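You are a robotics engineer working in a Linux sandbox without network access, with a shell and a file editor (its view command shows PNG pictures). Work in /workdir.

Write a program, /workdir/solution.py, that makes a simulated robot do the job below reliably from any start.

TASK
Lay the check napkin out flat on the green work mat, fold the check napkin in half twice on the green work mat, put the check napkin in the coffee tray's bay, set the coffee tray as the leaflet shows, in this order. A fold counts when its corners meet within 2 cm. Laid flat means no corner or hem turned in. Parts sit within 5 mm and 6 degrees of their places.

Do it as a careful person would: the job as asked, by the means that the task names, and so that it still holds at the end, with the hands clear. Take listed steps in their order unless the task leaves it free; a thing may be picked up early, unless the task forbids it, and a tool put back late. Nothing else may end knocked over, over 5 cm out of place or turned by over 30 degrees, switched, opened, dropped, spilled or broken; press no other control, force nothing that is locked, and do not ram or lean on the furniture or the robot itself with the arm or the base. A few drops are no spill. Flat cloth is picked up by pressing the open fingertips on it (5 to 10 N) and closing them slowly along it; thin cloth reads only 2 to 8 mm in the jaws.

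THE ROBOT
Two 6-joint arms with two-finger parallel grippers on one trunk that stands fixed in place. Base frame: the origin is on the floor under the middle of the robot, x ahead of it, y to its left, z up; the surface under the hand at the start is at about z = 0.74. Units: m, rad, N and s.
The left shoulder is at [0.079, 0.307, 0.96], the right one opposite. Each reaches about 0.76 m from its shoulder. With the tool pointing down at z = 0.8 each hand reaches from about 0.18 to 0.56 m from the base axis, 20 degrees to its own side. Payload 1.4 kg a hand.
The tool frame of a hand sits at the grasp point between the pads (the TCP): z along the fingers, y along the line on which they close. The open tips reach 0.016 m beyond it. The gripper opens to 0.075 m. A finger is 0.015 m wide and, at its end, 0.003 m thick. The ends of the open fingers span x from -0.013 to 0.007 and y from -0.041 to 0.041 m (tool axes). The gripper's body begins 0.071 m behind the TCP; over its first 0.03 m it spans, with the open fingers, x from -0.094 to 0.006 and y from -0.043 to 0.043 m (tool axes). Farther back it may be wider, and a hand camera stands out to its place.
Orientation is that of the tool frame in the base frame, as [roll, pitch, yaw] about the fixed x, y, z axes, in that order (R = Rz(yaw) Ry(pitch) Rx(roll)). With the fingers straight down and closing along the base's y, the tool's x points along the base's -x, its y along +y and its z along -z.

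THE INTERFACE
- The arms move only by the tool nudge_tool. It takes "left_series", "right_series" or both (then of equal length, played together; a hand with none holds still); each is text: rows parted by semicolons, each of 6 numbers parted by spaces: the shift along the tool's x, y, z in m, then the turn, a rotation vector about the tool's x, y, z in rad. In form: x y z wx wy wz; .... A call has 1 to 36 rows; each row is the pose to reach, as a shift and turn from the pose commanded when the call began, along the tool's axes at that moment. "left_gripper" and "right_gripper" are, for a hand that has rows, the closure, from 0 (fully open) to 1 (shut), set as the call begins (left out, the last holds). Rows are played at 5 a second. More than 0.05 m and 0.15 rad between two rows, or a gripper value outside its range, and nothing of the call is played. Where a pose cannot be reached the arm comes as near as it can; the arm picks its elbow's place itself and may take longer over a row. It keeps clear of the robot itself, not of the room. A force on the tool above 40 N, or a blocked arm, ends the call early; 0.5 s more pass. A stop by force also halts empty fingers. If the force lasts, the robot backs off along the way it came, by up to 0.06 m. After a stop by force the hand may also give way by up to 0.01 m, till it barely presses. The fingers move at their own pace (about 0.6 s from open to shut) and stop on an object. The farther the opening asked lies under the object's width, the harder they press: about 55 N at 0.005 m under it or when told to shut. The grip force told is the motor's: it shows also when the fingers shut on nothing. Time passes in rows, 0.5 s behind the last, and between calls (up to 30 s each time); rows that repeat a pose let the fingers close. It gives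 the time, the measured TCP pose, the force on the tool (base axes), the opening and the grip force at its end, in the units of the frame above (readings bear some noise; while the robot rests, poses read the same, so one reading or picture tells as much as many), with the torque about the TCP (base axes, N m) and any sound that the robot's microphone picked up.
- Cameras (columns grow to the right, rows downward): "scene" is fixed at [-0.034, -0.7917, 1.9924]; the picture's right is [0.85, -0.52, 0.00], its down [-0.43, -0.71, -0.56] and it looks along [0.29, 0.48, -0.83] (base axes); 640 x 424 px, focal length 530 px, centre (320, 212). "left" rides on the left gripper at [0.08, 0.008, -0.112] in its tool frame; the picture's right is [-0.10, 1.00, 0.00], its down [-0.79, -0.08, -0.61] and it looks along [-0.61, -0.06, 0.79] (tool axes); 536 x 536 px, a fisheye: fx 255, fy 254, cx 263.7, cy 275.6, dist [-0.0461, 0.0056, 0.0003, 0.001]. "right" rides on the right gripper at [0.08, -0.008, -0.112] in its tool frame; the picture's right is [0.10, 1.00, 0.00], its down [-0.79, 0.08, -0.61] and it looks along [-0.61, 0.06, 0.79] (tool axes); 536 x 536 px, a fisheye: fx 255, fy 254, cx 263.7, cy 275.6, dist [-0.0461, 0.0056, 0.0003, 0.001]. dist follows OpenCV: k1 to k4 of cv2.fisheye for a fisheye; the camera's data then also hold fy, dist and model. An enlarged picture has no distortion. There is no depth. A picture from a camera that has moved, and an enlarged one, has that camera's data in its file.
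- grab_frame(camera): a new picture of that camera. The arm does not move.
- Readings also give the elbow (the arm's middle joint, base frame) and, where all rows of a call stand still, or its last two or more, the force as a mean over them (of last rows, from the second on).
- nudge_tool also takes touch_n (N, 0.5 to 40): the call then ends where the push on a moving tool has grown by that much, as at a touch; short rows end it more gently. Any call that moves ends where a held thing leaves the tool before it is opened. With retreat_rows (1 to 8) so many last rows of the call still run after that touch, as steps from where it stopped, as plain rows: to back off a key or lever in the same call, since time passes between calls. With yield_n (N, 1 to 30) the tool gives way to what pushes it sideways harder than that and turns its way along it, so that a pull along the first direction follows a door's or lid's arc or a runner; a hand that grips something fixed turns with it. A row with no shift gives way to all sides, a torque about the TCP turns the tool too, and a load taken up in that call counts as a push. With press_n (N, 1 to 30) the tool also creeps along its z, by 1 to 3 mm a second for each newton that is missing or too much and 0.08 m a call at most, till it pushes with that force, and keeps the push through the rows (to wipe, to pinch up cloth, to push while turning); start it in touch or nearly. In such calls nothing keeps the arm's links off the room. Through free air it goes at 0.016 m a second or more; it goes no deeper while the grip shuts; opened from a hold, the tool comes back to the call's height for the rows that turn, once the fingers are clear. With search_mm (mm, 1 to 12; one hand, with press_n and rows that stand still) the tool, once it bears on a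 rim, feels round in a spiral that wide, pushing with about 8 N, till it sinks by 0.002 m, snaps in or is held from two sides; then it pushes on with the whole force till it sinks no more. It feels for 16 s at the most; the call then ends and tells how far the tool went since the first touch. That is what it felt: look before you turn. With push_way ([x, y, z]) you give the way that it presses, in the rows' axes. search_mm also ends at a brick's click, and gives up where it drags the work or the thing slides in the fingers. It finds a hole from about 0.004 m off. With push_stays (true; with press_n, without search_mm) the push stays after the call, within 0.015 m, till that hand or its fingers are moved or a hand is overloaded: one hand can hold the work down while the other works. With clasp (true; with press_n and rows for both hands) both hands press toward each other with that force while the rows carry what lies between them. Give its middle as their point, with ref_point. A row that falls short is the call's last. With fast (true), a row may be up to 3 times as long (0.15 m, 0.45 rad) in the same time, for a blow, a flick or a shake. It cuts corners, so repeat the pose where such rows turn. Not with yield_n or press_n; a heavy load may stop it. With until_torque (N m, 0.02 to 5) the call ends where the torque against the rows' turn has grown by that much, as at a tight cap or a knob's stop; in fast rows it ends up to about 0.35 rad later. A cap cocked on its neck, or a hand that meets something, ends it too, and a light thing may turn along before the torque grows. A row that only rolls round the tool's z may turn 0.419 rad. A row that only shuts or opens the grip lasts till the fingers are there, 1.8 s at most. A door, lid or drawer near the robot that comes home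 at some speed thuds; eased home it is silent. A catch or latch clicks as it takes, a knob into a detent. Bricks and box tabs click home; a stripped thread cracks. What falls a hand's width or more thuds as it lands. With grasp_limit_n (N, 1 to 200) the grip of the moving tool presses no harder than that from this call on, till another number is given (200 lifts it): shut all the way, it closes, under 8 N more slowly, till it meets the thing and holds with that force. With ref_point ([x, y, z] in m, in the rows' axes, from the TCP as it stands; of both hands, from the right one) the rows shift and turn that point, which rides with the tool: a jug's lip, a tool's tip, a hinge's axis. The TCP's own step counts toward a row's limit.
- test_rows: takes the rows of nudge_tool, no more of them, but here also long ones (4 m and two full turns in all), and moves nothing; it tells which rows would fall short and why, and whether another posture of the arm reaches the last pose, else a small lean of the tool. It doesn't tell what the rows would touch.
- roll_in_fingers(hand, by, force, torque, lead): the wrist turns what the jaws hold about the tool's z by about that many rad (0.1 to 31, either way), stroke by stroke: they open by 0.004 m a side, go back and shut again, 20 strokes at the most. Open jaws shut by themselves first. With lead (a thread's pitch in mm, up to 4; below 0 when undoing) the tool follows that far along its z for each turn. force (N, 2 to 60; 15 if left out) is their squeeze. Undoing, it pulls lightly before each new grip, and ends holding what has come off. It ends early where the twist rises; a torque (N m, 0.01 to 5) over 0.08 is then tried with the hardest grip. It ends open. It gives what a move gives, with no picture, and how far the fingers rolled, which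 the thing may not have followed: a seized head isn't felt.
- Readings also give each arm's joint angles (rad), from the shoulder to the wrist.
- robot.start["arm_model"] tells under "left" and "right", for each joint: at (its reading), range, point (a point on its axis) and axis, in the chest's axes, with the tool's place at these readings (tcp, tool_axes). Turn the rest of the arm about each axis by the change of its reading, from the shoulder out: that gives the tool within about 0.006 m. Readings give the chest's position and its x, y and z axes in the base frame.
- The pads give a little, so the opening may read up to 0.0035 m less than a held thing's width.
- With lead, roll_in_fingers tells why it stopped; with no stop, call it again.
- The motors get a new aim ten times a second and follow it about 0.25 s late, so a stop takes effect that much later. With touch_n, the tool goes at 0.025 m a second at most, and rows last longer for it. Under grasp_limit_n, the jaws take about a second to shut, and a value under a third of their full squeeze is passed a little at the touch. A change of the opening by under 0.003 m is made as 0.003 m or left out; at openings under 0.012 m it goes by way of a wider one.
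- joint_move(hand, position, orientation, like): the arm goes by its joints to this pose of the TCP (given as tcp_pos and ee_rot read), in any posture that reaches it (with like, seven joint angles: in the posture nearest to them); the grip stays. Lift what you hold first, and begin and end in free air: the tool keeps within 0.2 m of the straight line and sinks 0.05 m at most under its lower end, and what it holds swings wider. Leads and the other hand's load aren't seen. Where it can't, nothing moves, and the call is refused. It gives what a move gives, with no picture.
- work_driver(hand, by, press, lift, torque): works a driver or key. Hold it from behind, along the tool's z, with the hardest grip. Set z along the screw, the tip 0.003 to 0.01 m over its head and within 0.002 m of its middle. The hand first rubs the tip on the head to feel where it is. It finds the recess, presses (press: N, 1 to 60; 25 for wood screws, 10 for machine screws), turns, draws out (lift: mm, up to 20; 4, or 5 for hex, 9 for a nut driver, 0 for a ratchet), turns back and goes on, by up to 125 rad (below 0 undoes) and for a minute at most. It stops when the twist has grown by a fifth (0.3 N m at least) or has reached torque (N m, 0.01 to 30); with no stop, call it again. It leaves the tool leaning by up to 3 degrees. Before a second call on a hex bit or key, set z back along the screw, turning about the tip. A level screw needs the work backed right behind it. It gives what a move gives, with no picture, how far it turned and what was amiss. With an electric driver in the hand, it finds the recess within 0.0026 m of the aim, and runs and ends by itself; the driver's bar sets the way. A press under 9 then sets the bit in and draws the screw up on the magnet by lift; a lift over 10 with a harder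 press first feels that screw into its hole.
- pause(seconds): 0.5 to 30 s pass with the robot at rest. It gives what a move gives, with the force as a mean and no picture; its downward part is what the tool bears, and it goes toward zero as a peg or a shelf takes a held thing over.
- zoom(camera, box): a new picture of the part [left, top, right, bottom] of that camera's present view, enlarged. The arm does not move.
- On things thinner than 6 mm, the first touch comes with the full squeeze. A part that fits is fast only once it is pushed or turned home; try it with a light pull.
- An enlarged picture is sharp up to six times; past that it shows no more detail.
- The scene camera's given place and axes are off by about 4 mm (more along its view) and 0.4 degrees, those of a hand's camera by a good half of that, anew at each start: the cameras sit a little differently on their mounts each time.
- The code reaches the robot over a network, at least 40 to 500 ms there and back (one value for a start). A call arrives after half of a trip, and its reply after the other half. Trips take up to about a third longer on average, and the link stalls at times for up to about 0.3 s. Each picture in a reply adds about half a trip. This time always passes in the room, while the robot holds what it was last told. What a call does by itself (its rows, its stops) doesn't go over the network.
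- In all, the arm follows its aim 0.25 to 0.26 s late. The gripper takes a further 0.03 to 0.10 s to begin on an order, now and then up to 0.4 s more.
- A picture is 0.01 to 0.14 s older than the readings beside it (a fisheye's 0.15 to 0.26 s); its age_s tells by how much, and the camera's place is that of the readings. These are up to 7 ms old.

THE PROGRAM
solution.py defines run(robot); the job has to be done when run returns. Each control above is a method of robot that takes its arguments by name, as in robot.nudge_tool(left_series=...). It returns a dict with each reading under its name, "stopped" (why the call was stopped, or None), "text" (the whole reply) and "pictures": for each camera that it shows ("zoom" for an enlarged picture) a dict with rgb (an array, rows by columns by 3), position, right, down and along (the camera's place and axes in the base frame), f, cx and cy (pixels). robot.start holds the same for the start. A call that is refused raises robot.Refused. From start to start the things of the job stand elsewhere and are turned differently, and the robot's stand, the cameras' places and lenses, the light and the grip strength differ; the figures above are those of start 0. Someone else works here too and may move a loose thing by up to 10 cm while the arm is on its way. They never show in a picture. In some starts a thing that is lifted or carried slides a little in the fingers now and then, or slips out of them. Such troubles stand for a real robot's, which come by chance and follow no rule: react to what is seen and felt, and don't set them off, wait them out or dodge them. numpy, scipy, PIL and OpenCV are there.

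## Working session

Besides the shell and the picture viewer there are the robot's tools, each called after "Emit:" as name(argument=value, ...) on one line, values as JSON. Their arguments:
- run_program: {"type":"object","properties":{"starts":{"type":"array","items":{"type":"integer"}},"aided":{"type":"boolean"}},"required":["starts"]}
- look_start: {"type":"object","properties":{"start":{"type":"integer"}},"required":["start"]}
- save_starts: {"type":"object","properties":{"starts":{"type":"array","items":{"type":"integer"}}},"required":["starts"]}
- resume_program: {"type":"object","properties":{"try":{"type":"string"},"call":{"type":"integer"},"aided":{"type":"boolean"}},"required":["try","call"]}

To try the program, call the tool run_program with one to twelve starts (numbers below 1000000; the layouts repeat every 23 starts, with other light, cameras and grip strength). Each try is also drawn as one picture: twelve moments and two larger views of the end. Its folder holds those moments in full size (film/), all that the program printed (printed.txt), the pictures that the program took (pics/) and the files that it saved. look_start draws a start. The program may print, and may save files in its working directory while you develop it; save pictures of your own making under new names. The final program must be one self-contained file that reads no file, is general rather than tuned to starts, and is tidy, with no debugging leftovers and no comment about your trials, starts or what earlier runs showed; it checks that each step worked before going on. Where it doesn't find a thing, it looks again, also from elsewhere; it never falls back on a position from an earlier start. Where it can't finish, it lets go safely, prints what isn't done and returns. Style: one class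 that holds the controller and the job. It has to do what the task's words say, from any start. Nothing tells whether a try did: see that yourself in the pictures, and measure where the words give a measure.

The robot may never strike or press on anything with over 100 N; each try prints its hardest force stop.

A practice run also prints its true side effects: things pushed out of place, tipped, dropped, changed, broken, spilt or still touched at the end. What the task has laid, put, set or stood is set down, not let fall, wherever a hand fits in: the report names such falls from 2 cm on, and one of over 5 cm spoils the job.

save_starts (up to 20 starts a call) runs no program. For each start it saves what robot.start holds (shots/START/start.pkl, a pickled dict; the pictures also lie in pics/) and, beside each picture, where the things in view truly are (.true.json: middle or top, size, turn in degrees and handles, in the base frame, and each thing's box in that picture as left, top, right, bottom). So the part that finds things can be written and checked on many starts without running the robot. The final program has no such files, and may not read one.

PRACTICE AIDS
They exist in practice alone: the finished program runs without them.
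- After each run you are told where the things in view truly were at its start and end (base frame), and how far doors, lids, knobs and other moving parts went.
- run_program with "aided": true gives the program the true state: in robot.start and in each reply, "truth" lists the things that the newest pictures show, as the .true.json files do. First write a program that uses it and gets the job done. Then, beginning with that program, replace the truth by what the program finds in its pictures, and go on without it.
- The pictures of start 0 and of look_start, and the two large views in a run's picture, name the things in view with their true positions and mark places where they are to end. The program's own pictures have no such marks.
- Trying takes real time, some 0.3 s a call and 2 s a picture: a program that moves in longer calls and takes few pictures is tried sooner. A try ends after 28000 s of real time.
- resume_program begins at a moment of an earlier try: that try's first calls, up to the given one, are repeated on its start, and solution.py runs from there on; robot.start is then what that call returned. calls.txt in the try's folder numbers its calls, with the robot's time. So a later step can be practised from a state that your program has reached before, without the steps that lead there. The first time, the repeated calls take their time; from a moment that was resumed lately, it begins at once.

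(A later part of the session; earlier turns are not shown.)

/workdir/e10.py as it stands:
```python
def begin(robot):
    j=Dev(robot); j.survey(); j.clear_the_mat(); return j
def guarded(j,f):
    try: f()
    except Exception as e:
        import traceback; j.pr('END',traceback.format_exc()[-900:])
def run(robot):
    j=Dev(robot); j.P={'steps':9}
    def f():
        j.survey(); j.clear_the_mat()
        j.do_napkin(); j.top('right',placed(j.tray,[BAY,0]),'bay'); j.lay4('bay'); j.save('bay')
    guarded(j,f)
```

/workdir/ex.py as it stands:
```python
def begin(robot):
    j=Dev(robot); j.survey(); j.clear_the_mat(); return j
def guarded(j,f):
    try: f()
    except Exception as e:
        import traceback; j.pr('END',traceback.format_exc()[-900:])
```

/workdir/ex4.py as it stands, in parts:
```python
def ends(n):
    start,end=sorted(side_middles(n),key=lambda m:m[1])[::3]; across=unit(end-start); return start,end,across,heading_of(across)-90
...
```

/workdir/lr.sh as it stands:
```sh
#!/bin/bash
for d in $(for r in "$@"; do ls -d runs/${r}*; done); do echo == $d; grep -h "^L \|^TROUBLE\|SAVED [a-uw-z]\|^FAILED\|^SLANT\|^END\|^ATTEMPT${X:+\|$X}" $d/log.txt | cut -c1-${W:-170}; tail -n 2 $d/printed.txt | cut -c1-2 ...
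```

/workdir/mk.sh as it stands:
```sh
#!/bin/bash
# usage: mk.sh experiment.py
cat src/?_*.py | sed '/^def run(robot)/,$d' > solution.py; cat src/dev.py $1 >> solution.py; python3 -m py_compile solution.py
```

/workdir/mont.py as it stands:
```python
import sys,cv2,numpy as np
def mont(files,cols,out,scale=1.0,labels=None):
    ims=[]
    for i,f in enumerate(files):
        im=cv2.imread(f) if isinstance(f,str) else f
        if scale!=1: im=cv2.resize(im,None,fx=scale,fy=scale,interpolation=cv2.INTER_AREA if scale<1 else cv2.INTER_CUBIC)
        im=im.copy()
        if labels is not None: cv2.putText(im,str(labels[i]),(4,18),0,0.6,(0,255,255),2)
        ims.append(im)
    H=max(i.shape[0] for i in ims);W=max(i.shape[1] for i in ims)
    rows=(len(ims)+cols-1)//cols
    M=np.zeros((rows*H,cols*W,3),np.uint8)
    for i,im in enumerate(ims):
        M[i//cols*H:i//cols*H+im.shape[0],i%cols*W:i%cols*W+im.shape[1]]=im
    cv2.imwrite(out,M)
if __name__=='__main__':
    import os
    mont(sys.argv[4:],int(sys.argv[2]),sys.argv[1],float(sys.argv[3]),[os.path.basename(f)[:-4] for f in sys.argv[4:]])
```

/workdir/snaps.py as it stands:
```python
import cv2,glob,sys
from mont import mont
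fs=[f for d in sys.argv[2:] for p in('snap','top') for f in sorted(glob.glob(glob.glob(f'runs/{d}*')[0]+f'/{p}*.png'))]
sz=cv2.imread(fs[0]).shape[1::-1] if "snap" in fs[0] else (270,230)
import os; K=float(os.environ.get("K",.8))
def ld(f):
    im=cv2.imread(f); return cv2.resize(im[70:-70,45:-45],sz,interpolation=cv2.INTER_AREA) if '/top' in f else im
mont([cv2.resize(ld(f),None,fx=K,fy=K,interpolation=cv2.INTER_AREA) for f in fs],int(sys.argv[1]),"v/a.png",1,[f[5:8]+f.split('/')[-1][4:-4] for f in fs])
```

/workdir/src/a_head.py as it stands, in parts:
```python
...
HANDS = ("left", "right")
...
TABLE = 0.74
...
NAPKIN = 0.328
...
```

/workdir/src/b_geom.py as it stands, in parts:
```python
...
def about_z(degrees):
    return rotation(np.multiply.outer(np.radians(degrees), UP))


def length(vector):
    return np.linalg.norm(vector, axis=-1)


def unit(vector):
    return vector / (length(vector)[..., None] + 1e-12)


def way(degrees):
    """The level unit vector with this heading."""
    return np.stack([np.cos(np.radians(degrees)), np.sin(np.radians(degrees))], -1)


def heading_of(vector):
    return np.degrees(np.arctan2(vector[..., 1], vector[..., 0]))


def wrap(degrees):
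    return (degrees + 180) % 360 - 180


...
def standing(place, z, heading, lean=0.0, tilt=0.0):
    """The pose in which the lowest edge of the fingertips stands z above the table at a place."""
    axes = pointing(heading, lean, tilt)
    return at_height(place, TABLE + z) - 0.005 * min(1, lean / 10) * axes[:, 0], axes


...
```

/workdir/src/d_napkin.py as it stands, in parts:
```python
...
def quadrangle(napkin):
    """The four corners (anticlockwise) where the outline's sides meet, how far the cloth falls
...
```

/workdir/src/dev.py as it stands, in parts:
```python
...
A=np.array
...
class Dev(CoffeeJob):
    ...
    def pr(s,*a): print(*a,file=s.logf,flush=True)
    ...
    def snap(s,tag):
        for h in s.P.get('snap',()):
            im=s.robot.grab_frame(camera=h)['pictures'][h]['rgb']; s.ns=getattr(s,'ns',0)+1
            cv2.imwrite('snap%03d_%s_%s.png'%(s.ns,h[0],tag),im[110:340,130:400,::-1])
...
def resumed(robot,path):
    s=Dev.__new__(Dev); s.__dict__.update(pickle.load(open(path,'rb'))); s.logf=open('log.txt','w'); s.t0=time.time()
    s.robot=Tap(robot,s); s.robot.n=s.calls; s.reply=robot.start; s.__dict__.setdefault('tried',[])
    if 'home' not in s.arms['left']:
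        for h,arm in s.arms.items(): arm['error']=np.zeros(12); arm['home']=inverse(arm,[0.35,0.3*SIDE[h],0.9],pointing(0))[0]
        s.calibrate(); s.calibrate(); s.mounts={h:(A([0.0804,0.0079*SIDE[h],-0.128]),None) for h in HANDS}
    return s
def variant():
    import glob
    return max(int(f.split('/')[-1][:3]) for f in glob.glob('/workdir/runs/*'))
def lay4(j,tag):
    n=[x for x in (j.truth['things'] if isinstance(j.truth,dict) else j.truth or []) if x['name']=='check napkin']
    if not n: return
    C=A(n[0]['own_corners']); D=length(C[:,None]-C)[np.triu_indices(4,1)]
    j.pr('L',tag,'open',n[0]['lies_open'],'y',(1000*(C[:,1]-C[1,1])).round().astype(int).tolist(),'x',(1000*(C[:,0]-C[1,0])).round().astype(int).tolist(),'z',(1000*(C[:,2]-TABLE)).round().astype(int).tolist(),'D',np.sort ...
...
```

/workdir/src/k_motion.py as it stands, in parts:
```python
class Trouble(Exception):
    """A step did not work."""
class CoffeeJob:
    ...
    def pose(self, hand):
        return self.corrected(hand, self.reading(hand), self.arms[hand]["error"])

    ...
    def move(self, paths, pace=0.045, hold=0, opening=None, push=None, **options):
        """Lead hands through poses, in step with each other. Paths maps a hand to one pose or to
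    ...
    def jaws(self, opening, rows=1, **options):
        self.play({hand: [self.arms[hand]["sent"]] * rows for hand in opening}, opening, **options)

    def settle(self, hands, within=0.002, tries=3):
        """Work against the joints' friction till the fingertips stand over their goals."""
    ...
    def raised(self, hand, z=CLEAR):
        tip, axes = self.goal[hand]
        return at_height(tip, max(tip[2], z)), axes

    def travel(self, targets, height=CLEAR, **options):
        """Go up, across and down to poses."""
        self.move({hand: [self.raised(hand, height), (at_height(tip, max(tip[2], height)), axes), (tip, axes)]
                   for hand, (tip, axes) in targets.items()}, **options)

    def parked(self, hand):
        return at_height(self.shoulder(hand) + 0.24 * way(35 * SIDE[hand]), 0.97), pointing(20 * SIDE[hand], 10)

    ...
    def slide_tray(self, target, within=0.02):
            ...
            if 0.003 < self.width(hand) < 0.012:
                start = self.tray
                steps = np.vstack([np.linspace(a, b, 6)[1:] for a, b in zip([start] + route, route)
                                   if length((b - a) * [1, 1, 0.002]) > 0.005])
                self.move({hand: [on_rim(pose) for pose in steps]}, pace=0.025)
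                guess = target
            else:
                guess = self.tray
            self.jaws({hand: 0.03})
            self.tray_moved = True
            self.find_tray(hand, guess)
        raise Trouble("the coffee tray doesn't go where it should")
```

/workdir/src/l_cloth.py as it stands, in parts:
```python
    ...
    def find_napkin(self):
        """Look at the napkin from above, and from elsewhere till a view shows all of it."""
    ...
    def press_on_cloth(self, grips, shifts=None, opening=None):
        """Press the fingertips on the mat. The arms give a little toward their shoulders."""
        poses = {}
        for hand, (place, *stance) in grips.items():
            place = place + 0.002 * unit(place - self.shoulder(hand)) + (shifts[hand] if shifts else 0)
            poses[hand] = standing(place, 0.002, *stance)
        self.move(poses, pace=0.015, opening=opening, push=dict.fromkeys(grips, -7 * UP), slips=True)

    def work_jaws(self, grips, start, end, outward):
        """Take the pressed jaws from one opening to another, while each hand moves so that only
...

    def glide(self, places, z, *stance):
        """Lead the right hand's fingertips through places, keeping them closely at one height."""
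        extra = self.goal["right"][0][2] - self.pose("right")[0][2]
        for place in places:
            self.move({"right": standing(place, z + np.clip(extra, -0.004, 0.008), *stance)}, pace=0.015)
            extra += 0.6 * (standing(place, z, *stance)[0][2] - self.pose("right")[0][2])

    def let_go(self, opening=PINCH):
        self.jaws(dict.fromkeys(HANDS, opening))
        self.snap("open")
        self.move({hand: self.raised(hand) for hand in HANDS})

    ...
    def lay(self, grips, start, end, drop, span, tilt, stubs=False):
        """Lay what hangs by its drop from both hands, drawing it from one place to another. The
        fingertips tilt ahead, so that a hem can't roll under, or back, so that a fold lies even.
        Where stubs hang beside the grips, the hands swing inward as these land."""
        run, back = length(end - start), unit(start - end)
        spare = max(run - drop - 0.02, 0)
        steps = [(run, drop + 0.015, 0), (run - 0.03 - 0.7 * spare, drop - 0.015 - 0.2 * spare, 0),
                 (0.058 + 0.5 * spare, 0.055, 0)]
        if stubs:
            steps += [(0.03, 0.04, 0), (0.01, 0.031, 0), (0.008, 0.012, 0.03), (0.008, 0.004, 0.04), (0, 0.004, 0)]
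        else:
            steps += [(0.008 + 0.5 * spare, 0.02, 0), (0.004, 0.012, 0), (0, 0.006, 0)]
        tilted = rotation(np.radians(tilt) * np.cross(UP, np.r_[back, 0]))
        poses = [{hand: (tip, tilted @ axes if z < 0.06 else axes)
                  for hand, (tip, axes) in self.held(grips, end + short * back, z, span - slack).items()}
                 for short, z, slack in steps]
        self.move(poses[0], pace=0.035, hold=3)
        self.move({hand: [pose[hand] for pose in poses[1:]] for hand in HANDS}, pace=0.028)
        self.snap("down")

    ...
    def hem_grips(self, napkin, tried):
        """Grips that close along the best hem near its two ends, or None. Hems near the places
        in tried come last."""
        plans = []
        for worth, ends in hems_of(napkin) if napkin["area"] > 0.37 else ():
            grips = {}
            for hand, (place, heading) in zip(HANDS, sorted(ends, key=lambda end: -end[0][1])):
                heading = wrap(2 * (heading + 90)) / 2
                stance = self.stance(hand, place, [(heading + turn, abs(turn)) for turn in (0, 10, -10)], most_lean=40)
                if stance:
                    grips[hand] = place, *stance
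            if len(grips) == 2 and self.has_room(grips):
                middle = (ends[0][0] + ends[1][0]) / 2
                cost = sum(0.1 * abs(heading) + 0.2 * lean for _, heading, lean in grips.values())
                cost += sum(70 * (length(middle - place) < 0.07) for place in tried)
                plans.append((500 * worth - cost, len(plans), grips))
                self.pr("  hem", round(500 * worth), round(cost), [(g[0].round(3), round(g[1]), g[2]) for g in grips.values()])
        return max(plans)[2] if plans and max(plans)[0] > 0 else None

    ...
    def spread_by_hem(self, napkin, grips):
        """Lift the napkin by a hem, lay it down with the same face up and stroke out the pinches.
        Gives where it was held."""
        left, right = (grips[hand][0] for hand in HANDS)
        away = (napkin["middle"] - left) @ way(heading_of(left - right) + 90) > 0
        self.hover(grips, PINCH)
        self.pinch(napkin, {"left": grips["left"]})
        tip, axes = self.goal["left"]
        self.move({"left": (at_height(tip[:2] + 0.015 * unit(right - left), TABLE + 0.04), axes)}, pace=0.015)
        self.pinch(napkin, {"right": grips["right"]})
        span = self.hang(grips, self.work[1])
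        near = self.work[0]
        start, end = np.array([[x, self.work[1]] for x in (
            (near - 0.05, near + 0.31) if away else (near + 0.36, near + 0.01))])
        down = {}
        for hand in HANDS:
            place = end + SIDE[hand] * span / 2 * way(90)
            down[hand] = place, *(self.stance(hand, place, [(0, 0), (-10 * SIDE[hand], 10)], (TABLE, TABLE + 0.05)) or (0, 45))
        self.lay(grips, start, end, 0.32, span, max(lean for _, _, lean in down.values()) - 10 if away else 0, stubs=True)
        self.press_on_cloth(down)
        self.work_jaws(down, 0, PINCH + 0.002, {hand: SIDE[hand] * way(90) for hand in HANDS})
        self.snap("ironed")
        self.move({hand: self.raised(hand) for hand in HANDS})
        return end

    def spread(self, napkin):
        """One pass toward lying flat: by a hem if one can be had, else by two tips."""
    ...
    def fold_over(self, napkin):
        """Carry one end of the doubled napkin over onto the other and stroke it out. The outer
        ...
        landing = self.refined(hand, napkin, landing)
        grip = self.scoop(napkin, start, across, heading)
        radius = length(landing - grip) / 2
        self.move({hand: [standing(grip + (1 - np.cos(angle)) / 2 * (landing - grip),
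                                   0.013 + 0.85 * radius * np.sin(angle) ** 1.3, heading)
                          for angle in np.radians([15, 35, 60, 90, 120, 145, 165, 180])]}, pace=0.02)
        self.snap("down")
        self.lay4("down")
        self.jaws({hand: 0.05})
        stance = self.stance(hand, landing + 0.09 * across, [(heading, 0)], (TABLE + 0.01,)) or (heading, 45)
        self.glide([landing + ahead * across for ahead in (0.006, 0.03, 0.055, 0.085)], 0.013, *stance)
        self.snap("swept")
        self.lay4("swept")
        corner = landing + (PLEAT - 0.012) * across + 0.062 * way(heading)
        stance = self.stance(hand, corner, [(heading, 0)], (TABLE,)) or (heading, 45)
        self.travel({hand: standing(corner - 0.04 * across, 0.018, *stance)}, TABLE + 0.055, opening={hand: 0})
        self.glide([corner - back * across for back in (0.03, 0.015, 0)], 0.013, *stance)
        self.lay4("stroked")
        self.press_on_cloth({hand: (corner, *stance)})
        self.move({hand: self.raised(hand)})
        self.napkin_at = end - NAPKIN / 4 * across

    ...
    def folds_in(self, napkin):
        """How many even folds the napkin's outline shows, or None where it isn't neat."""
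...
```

View /workdir/v/a.png

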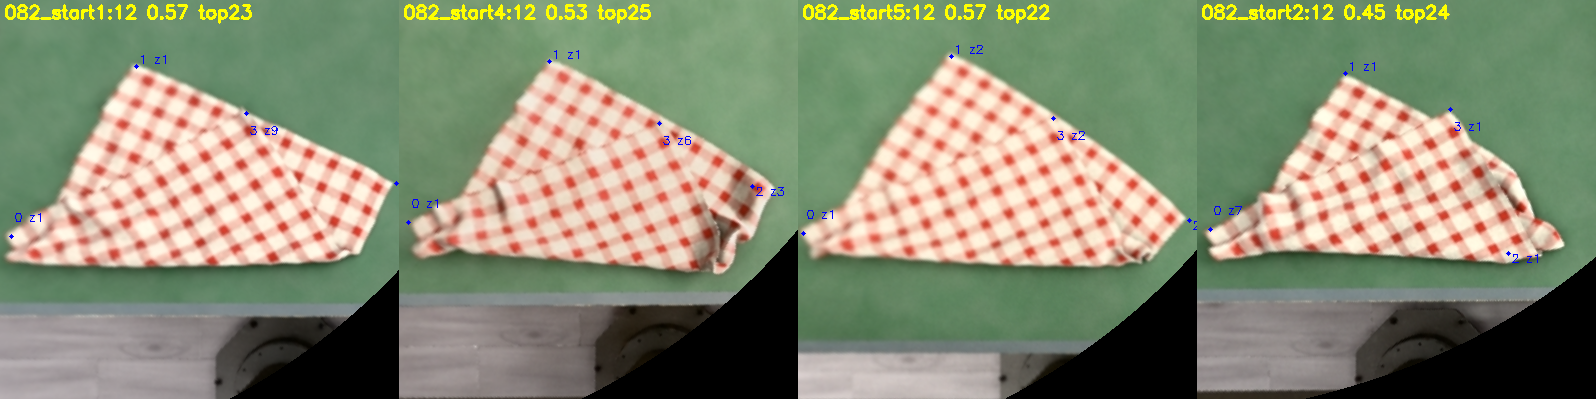

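```bash
cd /workdir && for s in 2 5 7; do grep -B4 -A2 "^TROUBLE" runs/082_start$s/log.txt | grep -v "^NAP\|^TROUBLE" | cut -c1-110; done; grep -h "^QUAD" runs/082_start{1,4}/log.txt | sed 's/\[\[.*\]\]//' 
```

```text
SPAN 0.19082281792660558 0.179119047178434
  lay<spread_by_hem c114 t 169.5 488 l [ 0.652 -0.016  1.072] err [-3. -1. -3.] F [1.5, -0.8, 0.3] w 0.0018 53
  lay<spread_by_hem c114 t 169.5 488 r [ 0.659 -0.19   1.068] err [ 4.  1. -7.] F [3.8, 1.7, 0.8] w 0.002 27.2
  lay<spread_by_hem c115 t 174.1 503 l [ 0.318 -0.026  0.762] err [0. 0. 0.] F [0.6, -1.5, -0.9] w 0.0017 52.7
  lay<spread_by_hem c115 t 174.1 503 r [ 0.312 -0.186  0.765] err [0. 0. 0.] F [0.8, 0.6, -0.4] w 0.002 26.8
--
SPAN 0.1656265762422206 0.15861424421349124
  lay<spread_by_hem c166 t 253.1 674 l [ 0.246 -0.029  1.076] err [ 1. -4.  1.] F [1.8, -1.1, 1.0] w 0.0018 53
  lay<spread_by_hem c166 t 253.1 674 r [ 0.243 -0.182  1.076] err [-2. -1.  1.] F [0.9, -0.6, 1.2] w 0.0015 53
  lay<spread_by_hem c167 t 257.8 687 l [ 0.599 -0.044  0.753] err [0. 0. 0.] F [0.5, -0.3, 1.5] w 0.0018 53.5
  lay<spread_by_hem c167 t 257.8 687 r [ 0.599 -0.167  0.757] err [0. 0. 0.] F [-3.3, -1.3, 1.3] w 0.0015 52.6
--
SPAN 0.1862773346838086 0.1786862631970978
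  lay<spread_by_hem c200 t 307.9 785 l [ 0.654 -0.016  1.068] err [-1. -0. -7.] F [0.5, -0.1, 0.5] w 0.0018 53
  lay<spread_by_hem c200 t 307.9 785 r [ 0.655 -0.187  1.074] err [-0.  4. -1.] F [1.6, 0.9, 1.2] w 0.002 31.9
  lay<spread_by_hem c201 t 312.5 800 l [ 0.318 -0.027  0.761] err [0. 0. 0.] F [1.6, -2.6, -0.3] w 0.002 53.6
  lay<spread_by_hem c201 t 312.5 800 r [ 0.313 -0.187  0.761] err [0. 0. 0.] F [1.1, 0.4, -0.9] w 0.002 31.9
SPAN 0.18707291691094444 0.17990320495927692
  lay<spread_by_hem c215 t 337.4 835 l [0.653 0.089 1.071] err [-2.  0. -4.] F [-2.9, -0.2, -1.2] w 0.0019 32.
  lay<spread_by_hem c215 t 337.4 835 r [ 0.652 -0.089  1.072] err [-3. -1. -3.] F [-3.4, -0.1, -1.5] w 0.0016 
  lay<spread_by_hem c216 t 342.1 847 l [0.317 0.073 0.756] err [0. 0. 0.] F [-0.9, 1.1, 1.2] w 0.0019 32.6
  lay<spread_by_hem c216 t 342.1 847 r [ 0.318 -0.074  0.761] err [0. 0. 0.] F [0.0, -0.7, -0.2] w 0.0016 56.6
--
  jaws<pinch c251 t 386.5 921 r [ 0.57  -0.145  0.744] err [ 1. -0. -0.] F [-1.1, -0.9, 9.5] w 0.0019 28.2
  jaws<pinch c252 t 387.8 926 r [ 0.57  -0.145  0.744] err [ 1. -0. -0.] F [-2.4, -0.4, 8.0] w 0.0016 56.3
  pinch<pinch c253 t 388.8 933 r [ 0.567 -0.144  0.747] err [-2.  1. -5.] F [1.4, 0.6, -0.4] w 0.0016 56.3
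W [0.0016]
  hang<spread_by_hem c254 t 390.3 942 l [ 0.343 -0.114  0.878] err [0. 0. 0.] F [2.3, -4.0, 0.3] w 0.0018 55.5
  hang<spread_by_hem c254 t 390.3 942 r [ 0.567 -0.145  0.881] err [0. 0. 0.] F [2.2, 1.2, 0.4] w 0.0016 56.1
SPAN 0.19033265232793126 0.17888997497804832
  lay<spread_by_hem c283 t 470.1 1296 l [0.653 0.088 1.073] err [-2.  0. -2.] F [-3.0, 1.3, -1.4] w 0.002 34.4
  lay<spread_by_hem c283 t 470.1 1296 r [ 0.658 -0.085  1.077] err [3. 3. 2.] F [-3.7, -1.3, -2.5] w 0.0017 59
  lay<spread_by_hem c284 t 474.7 1314 l [0.316 0.081 0.767] err [0. 0. 0.] F [0.6, 0.9, -0.4] w 0.002 34.6
  lay<spread_by_hem c284 t 474.7 1314 r [ 0.317 -0.074  0.762] err [0. 0. 0.] F [-0.3, -1.1, 1.1] w 0.0017 59.
QUAD area 0.21  short [0.045 0.005 0.001 0.027] stray 0.028 sides [0.082 0.154 0.186 0.343]
QUAD area 0.59  short [0.012 0.004 0.002 0.007] stray 0.028 sides [0.107 0.277 0.321 0.4  ]
QUAD area 1.03  short [0.007 0.004 0.004 0.006] stray 0.007 sides [0.327 0.331 0.335 0.336]
QUAD area 0.53  short [0.003 0.004 0.012 0.001] stray 0.003 sides [0.161 0.166 0.34  0.345]
QUAD area 1.05  short [0.006 0.002 0.002 0.003] stray 0.004 sides [0.331 0.334 0.335 0.337]
QUAD area 0.53  short [0.002 0.004 0.004 0.001] stray 0.002 sides [0.166 0.166 0.337 0.341]
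QUAD area 0.26  short [0.001 0.002 0.006 0.004] stray 0.007 sides [0.161 0.164 0.166 0.172]
QUAD area 0.21  short [0.028 0.01  0.    0.044] stray 0.035 sides [0.101 0.14  0.162 0.333]
QUAD area 0.55  short [0.025 0.005 0.003 0.007] stray 0.036 sides [0.118 0.267 0.273 0.395]
QUAD area 1.02  short [0.005 0.004 0.012 0.004] stray 0.007 sides [0.325 0.329 0.332 0.333]
QUAD area 1.02  short [0.016 0.005 0.003 0.005] stray 0.013 sides [0.324 0.327 0.333 0.334]
QUAD area 1.03  short [0.006 0.003 0.004 0.005] stray 0.006 sides [0.329 0.329 0.332 0.333]
QUAD area 0.52  short [0.001 0.015 0.005 0.002] stray 0.004 sides [0.163 0.167 0.338 0.338]
QUAD area 1.05  short [0.005 0.004 0.002 0.007] stray 0.006 sides [0.333 0.333 0.337 0.338]
QUAD area 0.53  short [0.001 0.005 0.003 0.001] stray 0.002 sides [0.165 0.169 0.337 0.338]
QUAD area 0.27  short [0.001 0.006 0.004 0.005] stray 0.004 sides [0.167 0.167 0.17  0.171]
```

```bash
cd /workdir && cp -r src src_bak4 && python3 - <<'EOF'
p='src/l_cloth.py'; s=open(p).read()
def rep(a,b):
    global s
    assert s.count(a)==1,(a,s.count(a)); s=s.replace(a,b)
def between(a,b,new):
    global s
    i=s.index(a); j=s.index(b,i); s=s[:i]+new+s[j:]
between("    def glide(","    def let_go",'''    def stroke_out(self, start, outward):
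        """Pin the cloth at a place with one fingertip and stroke it outward with the other."""
        headings = [(heading_of(outward) + turn, 0) for turn in (-90, 90)]
        stances = {hand: self.stance(hand, start + 0.035 * outward, headings, (TABLE, TABLE + 0.06)) for hand in HANDS}
        hand = min(HANDS[::-1], key=lambda hand: stances[hand][1] if stances[hand] else 90)
        if not stances[hand]:
            raise Trouble("the napkin is out of reach")
        other, = set(HANDS) - {hand}
        self.travel({other: self.parked(other)})
        self.travel({hand: standing(start, 0.035, *stances[hand])}, TABLE + 0.06, opening={hand: 0})
        self.settle([hand], within=0.003, tries=1)
        self.press_on_cloth({hand: (start, *stances[hand])})
        self.snap("pinned")
        self.work_jaws({hand: (start, *stances[hand])}, 0, 0.072, {hand: outward})
        self.snap("stroked")
        self.move({hand: self.raised(hand, TABLE + 0.06)})
        self.lay4("stroked")

''')
rep('''            steps += [(0.03, 0.04, 0), (0.01, 0.031, 0), (0.008, 0.012, 0.03), (0.008, 0.004, 0.04), (0, 0.004, 0)]
''','''            swing = np.clip(span - 0.178, 0, 0.052)
            steps += [(0.03, 0.042, 0), (0.012, 0.034, 0), (0.01, 0.02, 0.7 * swing), (0.008, 0.008, swing),
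                      (0.008, 0.004, swing), (0, 0.004, 0)]
''')
rep('''        self.move({hand: [pose[hand] for pose in poses[1:]] for hand in HANDS}, pace=0.028)
''','''        for part, pace in ((poses[1:5], 0.028), (poses[5:], 0.007)) if stubs else ((poses[1:], 0.028),):
            self.move({hand: [pose[hand] for pose in part] for hand in HANDS}, pace=pace)
''')
rep('''            grips = {}
            for hand, (place, heading) in zip(HANDS, sorted(ends, key=lambda end: -end[0][1])):
                heading = wrap(2 * (heading + 90)) / 2
                stance = self.stance(hand, place, [(heading + turn, abs(turn)) for turn in (0, 10, -10)], most_lean=40)
                if stance:
                    grips[hand] = place, *stance
''','''            grips = {}
            for hand, (place, heading) in zip(HANDS, ends[::-1]):
                stance = self.stance(hand, place, [(heading - 90 + turn, abs(turn)) for turn in (0, 10, -10)])
                if stance and abs(wrap(heading - 90)) < 65:
                    grips[hand] = place, *stance
''')
rep('''"""Grips that close along the best hem near its two ends, or None. Hems near the places
        in tried come last."""''','''"""Grips that close along the best far hem near its two ends, or None. Hems near the places
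        in tried come last."""''')
rep("cost += sum(70 * (length","cost += sum(25 * (length")
rep('''        away = (napkin["middle"] - left) @ way(heading_of(left - right) + 90) > 0
''','')
between("        near = self.work[0]\n","        down = {}",'''        start, end = self.work - [0.05, 0], self.work + [0.31, 0]
''')
rep(" - 10 if away else 0, stubs=True)"," - 10, stubs=True)")
between('''        self.jaws({hand: 0.05})
        stance''',"        self.napkin_at = end - NAPKIN / 4 * across",'''        self.jaws({hand: 0.03})
        self.move({hand: self.raised(hand, TABLE + 0.06)})
        self.lay4("open")
        for back, aside in self.P.get("strokes", ((0.046, 0), (0.025, 0.062), (0.015, -0.035))):
            self.stroke_out(landing - back * across + aside * way(heading), across)
''')
open(p,'w').write(s)
EOF
cat > e.py <<'EOF'
def defects(napkin,limit=.0065):
    corners, short, stray = quadrangle(napkin); out=[]
    outline=napkin['outline']; middle=corners.mean(0)
    for a,b,gap in zip(corners,np.roll(corners,-1,0),short):
        along=unit(b-a); outward=along@about_z(90)[:2,:2]
        run,off=(outline-a)@along,(outline-a)@outward
        own=(run>.03)&(run<length(b-a)-.03)&(off>-.035)
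        if -off[own].min()>limit: out.append((-off[own].min(),a+run[own][off[own].argmin()]*along,outward))
        if gap>limit: out.append((gap,a+[.01*np.sign(middle[0]-a[0]),0],A([0,np.sign(a[1]-middle[1])])))
    return sorted(out,key=lambda d:-d[0])
def run(robot):
    v=variant()
    path={83:'082_start1/state_v24',84:'082_start4/state_v30',85:'082_start4/state_v15',86:'082_start5/state_v15',87:'082_start7/state_v15'}[v]
    j=resumed(robot,'/workdir/runs/%s.pkl'%path); j.P={'snap':('right',) if v<85 else ()}
    def f():
        n=j.find_napkin(); j.folds_in(n); j.lay4('start')
        if v<85: j.fold_over(n)
        elif v==85: j.tried=[]; j.spread(n)
        else:
            for d,p,o in defects(n)[:3]:
                j.pr('L defect',d,p,o); j.stroke_out(p-.055*o,o)
        j.folds_in(j.find_napkin()); j.lay4('end')
    guarded(j,f)
EOF
cat ex.py e.py > e10.py; ./mk.sh e10.py; grep -h "SAVED v\(15\|24\|30\) " runs/082_start{1,4,5,7}/log.txt
```

```text
SAVED v15 call 89 clock 131.9
SAVED v24 call 163 clock 243.2
SAVED v15 call 84 clock 137.6
SAVED v24 call 164 clock 273.9
SAVED v30 call 208 clock 354.2
SAVED v15 call 79 clock 123.5
SAVED v24 call 167 clock 264.1
SAVED v15 call 86 clock 138.1
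SAVED v24 call 178 clock 292.8
SAVED v30 call 238 clock 396.6
```

```bash
cd /workdir && sed -i "s/84:'082_start4\/state_v30',85:'082_start4\/state_v15',86:'082_start5\/state_v15',87:'082_start7\/state_v15'/84:'082_start4\/state_v15',85:'082_start5\/state_v15',86:'082_start7\/state_v15'/; s/if v<85/if v<84/g; s/elif v==85/elif v==84/" e.py && cat ex.py e.py > e10.py; ./mk.sh e10.py
```

```text
(no output)
```

Emit:
resume_program(try="082_start1", call=163, aided=true)

```text
start 1: the program ran to its end; ended at 320 s after 65 calls; force stops 0; side effects: none; picture: runs/083_start1/film.png
truly, at the start (base frame, m): check napkin middle [0.481, 0.035, 0.763], its own corners [[0.52, 0.163, 0.743], [0.489, 0.046, 0.74], [0.372, -0.06, 0.741], [0.527, 0.026, 0.751]], 20% lying open; green work mat top [0.52, 0.05, 0.74], turned 0.0 degrees; coffee tray's bay top [0.424, -0.297, 0.746], turned -101.0 degrees; coffee tray middle [0.517, -0.315, 0.75], turned -101.0 degrees; blue coffee beaker middle [0.371, 0.426, 0.771], turned -97.0 degrees; blue coffee beaker middle [0.444, 0.331, 0.771], turned -97.0 degrees; cream pourer middle [0.529, 0.32, 0.778], turned -97.0 degrees; small tumbler middle [0.54, 0.404, 0.782], turned -97.0 degrees; small tumbler middle [0.613, 0.309, 0.782], turned -97.0 degrees; yellow sugar pot middle [0.456, 0.415, 0.77], turned -97.0 degrees; sugar pot lid middle [0.36, 0.342, 0.759], turned -97.0 degrees; crockery tray middle [0.492, 0.367, 0.746], turned -97.0 degrees
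truly, at the end (base frame, m): check napkin middle [0.379, -0.232, 0.743], its own corners [[0.448, -0.26, 0.746], [0.446, -0.277, 0.748], [0.437, -0.32, 0.741], [0.436, -0.319, 0.741]], 24% lying open; green work mat top [0.52, 0.05, 0.74], turned 0.0 degrees; coffee tray's bay top [0.4, -0.446, 0.746], turned -89.0 degrees; coffee tray middle [0.495, -0.444, 0.75], turned -89.0 degrees; blue coffee beaker middle [0.371, 0.426, 0.771], turned -97.0 degrees; blue coffee beaker middle [0.444, 0.331, 0.771], turned -97.0 degrees; cream pourer middle [0.529, 0.32, 0.778], turned -97.0 degrees; small tumbler middle [0.54, 0.404, 0.782], turned -97.0 degrees; small tumbler middle [0.613, 0.309, 0.782], turned -97.0 degrees; yellow sugar pot middle [0.456, 0.415, 0.77], turned -97.0 degrees; sugar pot lid middle [0.36, 0.342, 0.759], turned -97.0 degrees; crockery tray middle [0.492, 0.367, 0.746], turned -97.0 degrees
```

Emit:
resume_program(try="082_start4", call=84, aided=true)

```text
start 4: the program ran to its end; ended at 196 s after 35 calls; force stops 0; side effects: none; picture: runs/084_start4/film.png
truly, at the start (base frame, m): check napkin middle [0.478, 0.038, 0.763], its own corners [[0.519, 0.164, 0.743], [0.489, 0.046, 0.74], [0.37, -0.049, 0.741], [0.52, 0.039, 0.769]], 19% lying open; green work mat top [0.52, 0.05, 0.74], turned 0.0 degrees; coffee tray's bay top [0.461, -0.21, 0.746], turned -92.0 degrees; coffee tray middle [0.556, -0.213, 0.75], turned -92.0 degrees; blue coffee beaker middle [0.373, 0.469, 0.771], turned -93.0 degrees; blue coffee beaker middle [0.453, 0.38, 0.771], turned -93.0 degrees; cream pourer middle [0.538, 0.375, 0.778], turned -93.0 degrees; small tumbler middle [0.542, 0.46, 0.782], turned -93.0 degrees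; small tumbler middle [0.623, 0.371, 0.782], turned -93.0 degrees; yellow sugar pot middle [0.457, 0.465, 0.77], turned -93.0 degrees; sugar pot lid middle [0.368, 0.384, 0.759], turned -93.0 degrees; crockery tray middle [0.498, 0.42, 0.746], turned -93.0 degrees
truly, at the end (base frame, m): check napkin middle [0.447, 0.01, 0.741], its own corners [[0.289, 0.187, 0.741], [0.606, 0.141, 0.741], [0.608, -0.166, 0.741], [0.28, -0.143, 0.741]], 97% lying open; green work mat top [0.52, 0.05, 0.74], turned 0.0 degrees; coffee tray's bay top [0.399, -0.445, 0.746], turned -90.0 degrees; coffee tray middle [0.494, -0.445, 0.75], turned -90.0 degrees; blue coffee beaker middle [0.373, 0.469, 0.771], turned -93.0 degrees; blue coffee beaker middle [0.453, 0.38, 0.771], turned -93.0 degrees; cream pourer middle [0.538, 0.375, 0.778], turned -93.0 degrees; small tumbler middle [0.542, 0.46, 0.782], turned -93.0 degrees; small tumbler middle [0.623, 0.371, 0.782], turned -93.0 degrees; yellow sugar pot middle [0.457, 0.465, 0.77], turned -93.0 degrees; sugar pot lid middle [0.368, 0.384, 0.759], turned -93.0 degrees; crockery tray middle [0.498, 0.42, 0.746], turned -93.0 degrees
```

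Emit:
resume_program(try="082_start5", call=79, aided=true)

```text
start 5: the program ran to its end; ended at 157 s after 20 calls; force stops 0; side effects: none; picture: runs/085_start5/film.png
truly, at the start (base frame, m): check napkin middle [0.431, 0.135, 0.763], its own corners [[0.47, 0.263, 0.743], [0.439, 0.146, 0.74], [0.322, 0.04, 0.741], [0.477, 0.126, 0.751]], 20% lying open; coffee tray's bay top [0.422, -0.134, 0.746], turned -80.0 degrees; coffee tray middle [0.515, -0.117, 0.75], turned -80.0 degrees; blue coffee beaker middle [0.289, 0.535, 0.771], turned -94.0 degrees; blue coffee beaker middle [0.368, 0.444, 0.771], turned -94.0 degrees; cream pourer middle [0.453, 0.438, 0.778], turned -94.0 degrees; small tumbler middle [0.459, 0.523, 0.782], turned -94.0 degrees; small tumbler middle [0.538, 0.432, 0.782], turned -94.0 degrees; yellow sugar pot middle [0.374, 0.529, 0.77], turned -94.0 degrees; sugar pot lid middle [0.283, 0.45, 0.759], turned -94.0 degrees; crockery tray middle [0.413, 0.483, 0.746], turned -94.0 degrees
truly, at the end (base frame, m): check napkin middle [0.386, 0.048, 0.741], its own corners [[0.23, 0.227, 0.741], [0.556, 0.197, 0.743], [0.543, -0.129, 0.741], [0.22, -0.105, 0.741]], 96% lying open; green work mat top [0.47, 0.15, 0.74], turned 0.0 degrees; coffee tray's bay top [0.402, -0.447, 0.746], turned -88.0 degrees; coffee tray middle [0.497, -0.444, 0.75], turned -88.0 degrees; blue coffee beaker middle [0.289, 0.535, 0.771], turned -94.0 degrees; blue coffee beaker middle [0.368, 0.444, 0.771], turned -94.0 degrees; cream pourer middle [0.453, 0.438, 0.778], turned -94.0 degrees; small tumbler middle [0.459, 0.523, 0.782], turned -94.0 degrees; small tumbler middle [0.538, 0.432, 0.782], turned -94.0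 degrees; yellow sugar pot middle [0.374, 0.529, 0.77], turned -94.0 degrees; sugar pot lid middle [0.283, 0.45, 0.759], turned -94.0 degrees; crockery tray middle [0.413, 0.483, 0.746], turned -94.0 degrees
```

```bash
cd /workdir; X='^QUAD' W=200 ./lr.sh 083 084 085 | sed 's/\[\[.*\]\]//'; K=.7 python3 snaps.py 8 083 084 085
```

```text
== runs/083_start1
QUAD area 0.53  short [0.002 0.002 0.005 0.001] stray 0.003 sides [0.163 0.167 0.334 0.343]
L start open 0.51 y [4, 0, -334, -328] x [-1, 0, 2, -1] z [1, 1, 2, 1] D [4, 7, 328, 332, 334, 338] top 9 hz 299 t 244.8
SLANT -3
L down open 0.24 y [12, 0, -72, -66] x [-1, 0, 14, 11] z [4, 6, 3, 1] D [7, 12, 67, 73, 79, 85] top 36 hz 12 t 271.4
L open open 0.24 y [14, 0, -68, -62] x [-7, 0, 7, 4] z [5, 6, 3, 1] D [7, 16, 62, 68, 77, 83] top 27 hz 60 t 273.6
L stroked open 0.24 y [15, 0, -51, -46] x [-3, 0, 4, 2] z [6, 8, 2, 1] D [5, 15, 47, 52, 61, 66] top 20 hz 61 t 284.9
L stroked open 0.24 y [15, 0, -51, -45] x [1, 0, -12, -13] z [7, 8, 2, 1] D [6, 15, 47, 53, 62, 67] top 20 hz 63 t 295.0
L stroked open 0.24 y [17, 0, -43, -42] x [2, 0, -9, -10] z [6, 8, 1, 1] D [1, 17, 44, 44, 60, 61] top 21 hz 60 t 305.2
QUAD area 0.24  short [0.007 0.01  0.006 0.004] stray 0.005 sides [0.151 0.153 0.161 0.17 ]
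L end open 0.24 y [17, 0, -43, -42] x [2, 0, -9, -10] z [6, 8, 1, 1] D [1, 17, 44, 44, 60, 61] top 21 hz 342 t 320.1
== runs/084_start4
QUAD area 1.02  short [0.005 0.004 0.013 0.003] stray 0.008 sides [0.325 0.329 0.332 0.332]
L start open 0.96 y [36, 0, -306, -290] x [-315, 0, 12, -313] z [1, 1, 1, 1] D [306, 317, 325, 326, 427, 473] top 10 hz 300 t 139.5
QUAD area 1.04  short [0.005 0.001 0.014 0.004] stray 0.006 sides [0.331 0.333 0.333 0.335]
L end open 0.97 y [46, 0, -307, -284] x [-317, 0, 2, -326] z [1, 1, 1, 1] D [307, 320, 329, 330, 432, 476] top 11 hz 300 t 195.2
== runs/085_start5
QUAD area 0.99  short [0.003 0.002 0.003 0.01 ] stray 0.021 sides [0.306 0.328 0.331 0.332]
L start open 0.95 y [3, 0, -336, -327] x [-316, 0, 11, -317] z [1, 3, 1, 1] D [316, 328, 330, 336, 455, 471] top 24 hz 299 t 125.1
L defect 0.009790809776326782 [0.2908 0.151 ] [0. 1.]
L stroked open 0.93 y [64, 0, -326, -259] x [-307, 0, -45, -367] z [1, 3, 1, 1] D [314, 329, 329, 329, 449, 470] top 22 hz 56 t 137.2
L defect 0.007055438720565182 [0.2816 0.1191] [-0.9997 -0.023 ]
L stroked open 0.96 y [30, 0, -326, -302] x [-326, 0, -13, -336] z [1, 3, 1, 1] D [324, 326, 327, 332, 452, 474] top 8 hz 229 t 152.4
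QUAD area 1.01  short [0.002 0.001 0.002 0.006] stray 0.005 sides [0.32  0.324 0.33  0.334]
L end open 0.96 y [30, 0, -326, -302] x [-326, 0, -13, -336] z [1, 3, 1, 1] D [324, 326, 327, 332, 452, 474] top 8 hz 299 t 156.8
```

View /workdir/v/a.png

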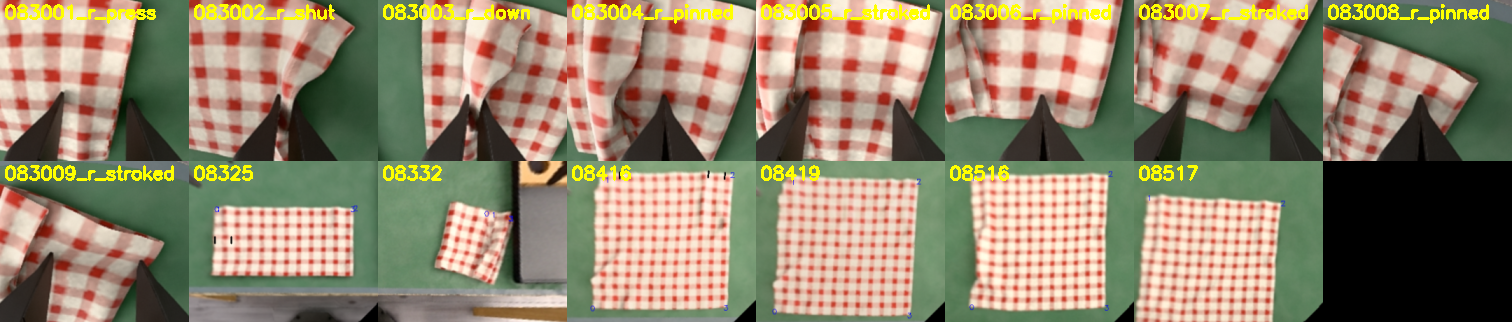

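```bash
cd /workdir
python3 - <<'EOF'
p='src/l_cloth.py'; s=open(p).read()
def between(a,b,new):
    global s
    i=s.index(a); j=s.index(b,i); s=s[:i]+new+s[j:]
between("        other, = set(HANDS) - {hand}\n","        self.snap(\"stroked\")",'''        heading, lean = stances[hand]
        stance = heading, lean, self.P.get("tilt", 3.5) * outward @ way(heading + 90)
        self.travel({**{other: self.parked(other) for other in HANDS}, hand: standing(start, 0.035, *stance)},
                    TABLE + 0.06, opening={hand: 0})
        self.settle([hand], within=0.003, tries=1)
        self.press_on_cloth({hand: (start, *stance)})
        self.snap("pinned")
        self.work_jaws({hand: (start, *stance)}, 0, 0.072, {hand: outward})
''')
s=s.replace("((0.046, 0), (0.025, 0.062), (0.015, -0.035))","((0.042, 0), (0.025, 0.062), (0.005, 0))")
open(p,'w').write(s)
EOF
sed -i "s/path={.*}\[v\]/path='082_start1\/state_v24'/; s/if v<84/if v<184/g" e.py; cat ex.py e.py > e10.py; ./mk.sh e10.py
```

```text
(no output)
```

Emit:
resume_program(try="082_start1", call=163, aided=true)

```text
start 1: the program ran to its end; ended at 311 s after 55 calls; force stops 0; side effects: none; picture: runs/086_start1/film.png
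truly, at the start (base frame, m): check napkin middle [0.481, 0.035, 0.763], its own corners [[0.52, 0.163, 0.743], [0.489, 0.046, 0.74], [0.372, -0.06, 0.741], [0.527, 0.026, 0.751]], 20% lying open; green work mat top [0.52, 0.05, 0.74], turned 0.0 degrees; coffee tray's bay top [0.424, -0.297, 0.746], turned -101.0 degrees; coffee tray middle [0.517, -0.315, 0.75], turned -101.0 degrees; blue coffee beaker middle [0.371, 0.426, 0.771], turned -97.0 degrees; blue coffee beaker middle [0.444, 0.331, 0.771], turned -97.0 degrees; cream pourer middle [0.529, 0.32, 0.778], turned -97.0 degrees; small tumbler middle [0.54, 0.404, 0.782], turned -97.0 degrees; small tumbler middle [0.613, 0.309, 0.782], turned -97.0 degrees; yellow sugar pot middle [0.456, 0.415, 0.77], turned -97.0 degrees; sugar pot lid middle [0.36, 0.342, 0.759], turned -97.0 degrees; crockery tray middle [0.492, 0.367, 0.746], turned -97.0 degrees
truly, at the end (base frame, m): check napkin middle [0.374, -0.001, 0.744], its own corners [[0.451, 0.077, 0.741], [0.453, 0.07, 0.741], [0.44, 0.099, 0.741], [0.439, 0.084, 0.753]], 26% lying open; green work mat top [0.52, 0.05, 0.74], turned 0.0 degrees; coffee tray's bay top [0.4, -0.446, 0.746], turned -89.0 degrees; coffee tray middle [0.495, -0.444, 0.75], turned -89.0 degrees; blue coffee beaker middle [0.371, 0.426, 0.771], turned -97.0 degrees; blue coffee beaker middle [0.444, 0.331, 0.771], turned -97.0 degrees; cream pourer middle [0.529, 0.32, 0.778], turned -97.0 degrees; small tumbler middle [0.54, 0.404, 0.782], turned -97.0 degrees; small tumbler middle [0.613, 0.309, 0.782], turned -97.0 degrees; yellow sugar pot middle [0.456, 0.415, 0.77], turned -97.0 degrees; sugar pot lid middle [0.36, 0.342, 0.759], turned -97.0 degrees; crockery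 tray middle [0.492, 0.367, 0.746], turned -97.0 degrees
```

```bash
cd /workdir; X='^QUAD' W=200 ./lr.sh 086 | sed 's/\[\[.*\]\]//'; grep "work_jaws\|<stroke_out" runs/086*/log.txt | grep -v "scoop\|pinch" | cut -c1-130 | tail -22; K=1 python3 snaps.py 6 086
```

```text
== runs/086_start1
QUAD area 0.53  short [0.    0.002 0.005 0.001] stray 0.003 sides [0.163 0.167 0.335 0.341]
L start open 0.51 y [4, 0, -334, -328] x [-1, 0, 2, -1] z [1, 1, 2, 1] D [4, 7, 328, 332, 334, 338] top 9 hz 299 t 244.8
SLANT 2
L down open 0.24 y [6, 0, -45, -49] x [-1, 0, -3, -4] z [1, 2, 9, 8] D [4, 6, 46, 50, 52, 56] top 40 hz 15 t 271.8
L open open 0.24 y [6, 0, -55, -48] x [-2, 0, -4, -2] z [1, 2, 5, 5] D [6, 7, 48, 54, 55, 61] top 49 hz 56 t 274.0
L stroked open 0.25 y [6, 0, 28, 14] x [-2, 0, -15, -18] z [1, 1, 1, 12] D [6, 18, 21, 25, 26, 32] top 29 hz 61 t 284.0
L stroked open 0.26 y [6, 0, 29, 16] x [-2, 0, -13, -17] z [1, 1, 1, 8] D [6, 15, 19, 24, 25, 32] top 29 hz 229 t 296.6
L stroked open 0.26 y [7, 0, 29, 14] x [-2, 0, -13, -14] z [1, 1, 1, 13] D [7, 18, 19, 23, 25, 32] top 29 hz 229 t 307.6
QUAD area 0.26  short [0.    0.003 0.017 0.001] stray 0.010 sides [0.143 0.164 0.169 0.189]
L end open 0.26 y [7, 0, 29, 14] x [-2, 0, -13, -14] z [1, 1, 1, 13] D [7, 18, 19, 23, 25, 32] top 29 hz 298 t 311.2
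  press_on_cloth<work_jaws c175 t 257.8 25 r [ 0.374 -0.197  0.74 ] err [-2. -5. -2.] F [-1.3, -2.1, 6.3] w 0.0392 0.0
  jaws<work_jaws c176 t 259.2 28 r [ 0.375 -0.193  0.739] err [-2. -1. -3.] F [0.6, -0.5, 6.0] w 0.0259 0.1
  press_on_cloth<work_jaws c177 t 260.0 30 r [ 0.374 -0.191  0.74 ] err [-2. -6. -2.] F [-0.6, -3.2, 7.6] w 0.0258 0.1
  jaws<work_jaws c178 t 261.4 33 r [ 0.374 -0.189  0.74 ] err [-2. -4. -2.] F [-0.5, -1.3, 7.6] w 0.0127 4.4
  press_on_cloth<work_jaws c179 t 262.2 34 r [ 0.374 -0.185  0.74 ] err [-3. -7. -2.] F [-1.1, -2.9, 8.2] w 0.0125 3.6
  jaws<work_jaws c180 t 264.2 39 r [ 0.374 -0.187  0.74 ] err [-3. -8. -2.] F [-1.4, -1.8, 6.7] w 0.0028 29.8
  press_on_cloth<stroke_out c190 t 277.1 69 r [0.378 0.015 0.742] err [-0. -4. -0.] F [-0.9, -0.5, 7.3] w 0.0 40.3
  press_on_cloth<work_jaws c192 t 278.6 74 r [0.378 0.022 0.742] err [-1. -6.  0.] F [0.0, -1.2, 10.4] w 0.018 0.1
  press_on_cloth<work_jaws c193 t 279.9 77 r [0.377 0.027 0.743] err [-2. -9.  1.] F [0.1, -3.7, 7.8] w 0.0358 0.2
  press_on_cloth<work_jaws c194 t 281.2 81 r [0.377 0.035 0.743] err [ -2. -10.   1.] F [-0.3, -3.1, 8.3] w 0.0538 0.0
  press_on_cloth<work_jaws c195 t 282.6 85 r [0.377 0.042 0.742] err [ -2. -13.   0.] F [-0.8, -4.1, 8.8] w 0.0714 0.1
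  press_on_cloth<stroke_out c199 t 289.7 95 l [0.441 0.033 0.745] err [-0.  0.  3.] F [4.4, -1.3, 10.8] w 0.0 44.4
  press_on_cloth<work_jaws c201 t 291.2 101 l [0.441 0.041 0.746] err [ 0. -1.  4.] F [2.8, -0.6, 7.6] w 0.018 0.1
  press_on_cloth<work_jaws c202 t 292.5 104 l [0.441 0.046 0.745] err [ 0. -5.  3.] F [2.1, -1.4, 7.5] w 0.0359 0.0
  press_on_cloth<work_jaws c203 t 293.9 107 l [0.441 0.052 0.745] err [ 0. -8.  3.] F [2.4, -1.6, 7.4] w 0.054 0.0
  press_on_cloth<work_jaws c204 t 295.2 110 l [0.442 0.059 0.745] err [  1. -10.   3.] F [1.5, -1.7, 8.6] w 0.072 0.4
  settle<stroke_out c208 t 299.4 115 l [0.377 0.053 0.773] err [ 0. -1. -2.] F [-1.7, 2.6, 0.8] w 0.0 41.4
  press_on_cloth<stroke_out c209 t 301.0 118 l [0.378 0.054 0.745] err [-1.  1.  3.] F [-0.5, -0.9, 9.6] w 0.0 41.0
  press_on_cloth<work_jaws c211 t 302.6 123 l [0.378 0.061 0.745] err [-1. -2.  3.] F [1.2, -1.9, 10.1] w 0.0179 0.0
  press_on_cloth<work_jaws c212 t 303.5 125 l [0.378 0.066 0.745] err [-0. -5.  3.] F [1.3, -1.6, 8.1] w 0.0359 0.0
  press_on_cloth<work_jaws c213 t 304.8 128 l [0.378 0.072 0.745] err [-1. -8.  3.] F [0.7, -1.7, 8.3] w 0.054 0.3
  press_on_cloth<work_jaws c214 t 306.2 131 l [0.378 0.079 0.744] err [ -1. -10.   2.] F [0.5, -1.5, 7.4] w 0.072 0.2
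```

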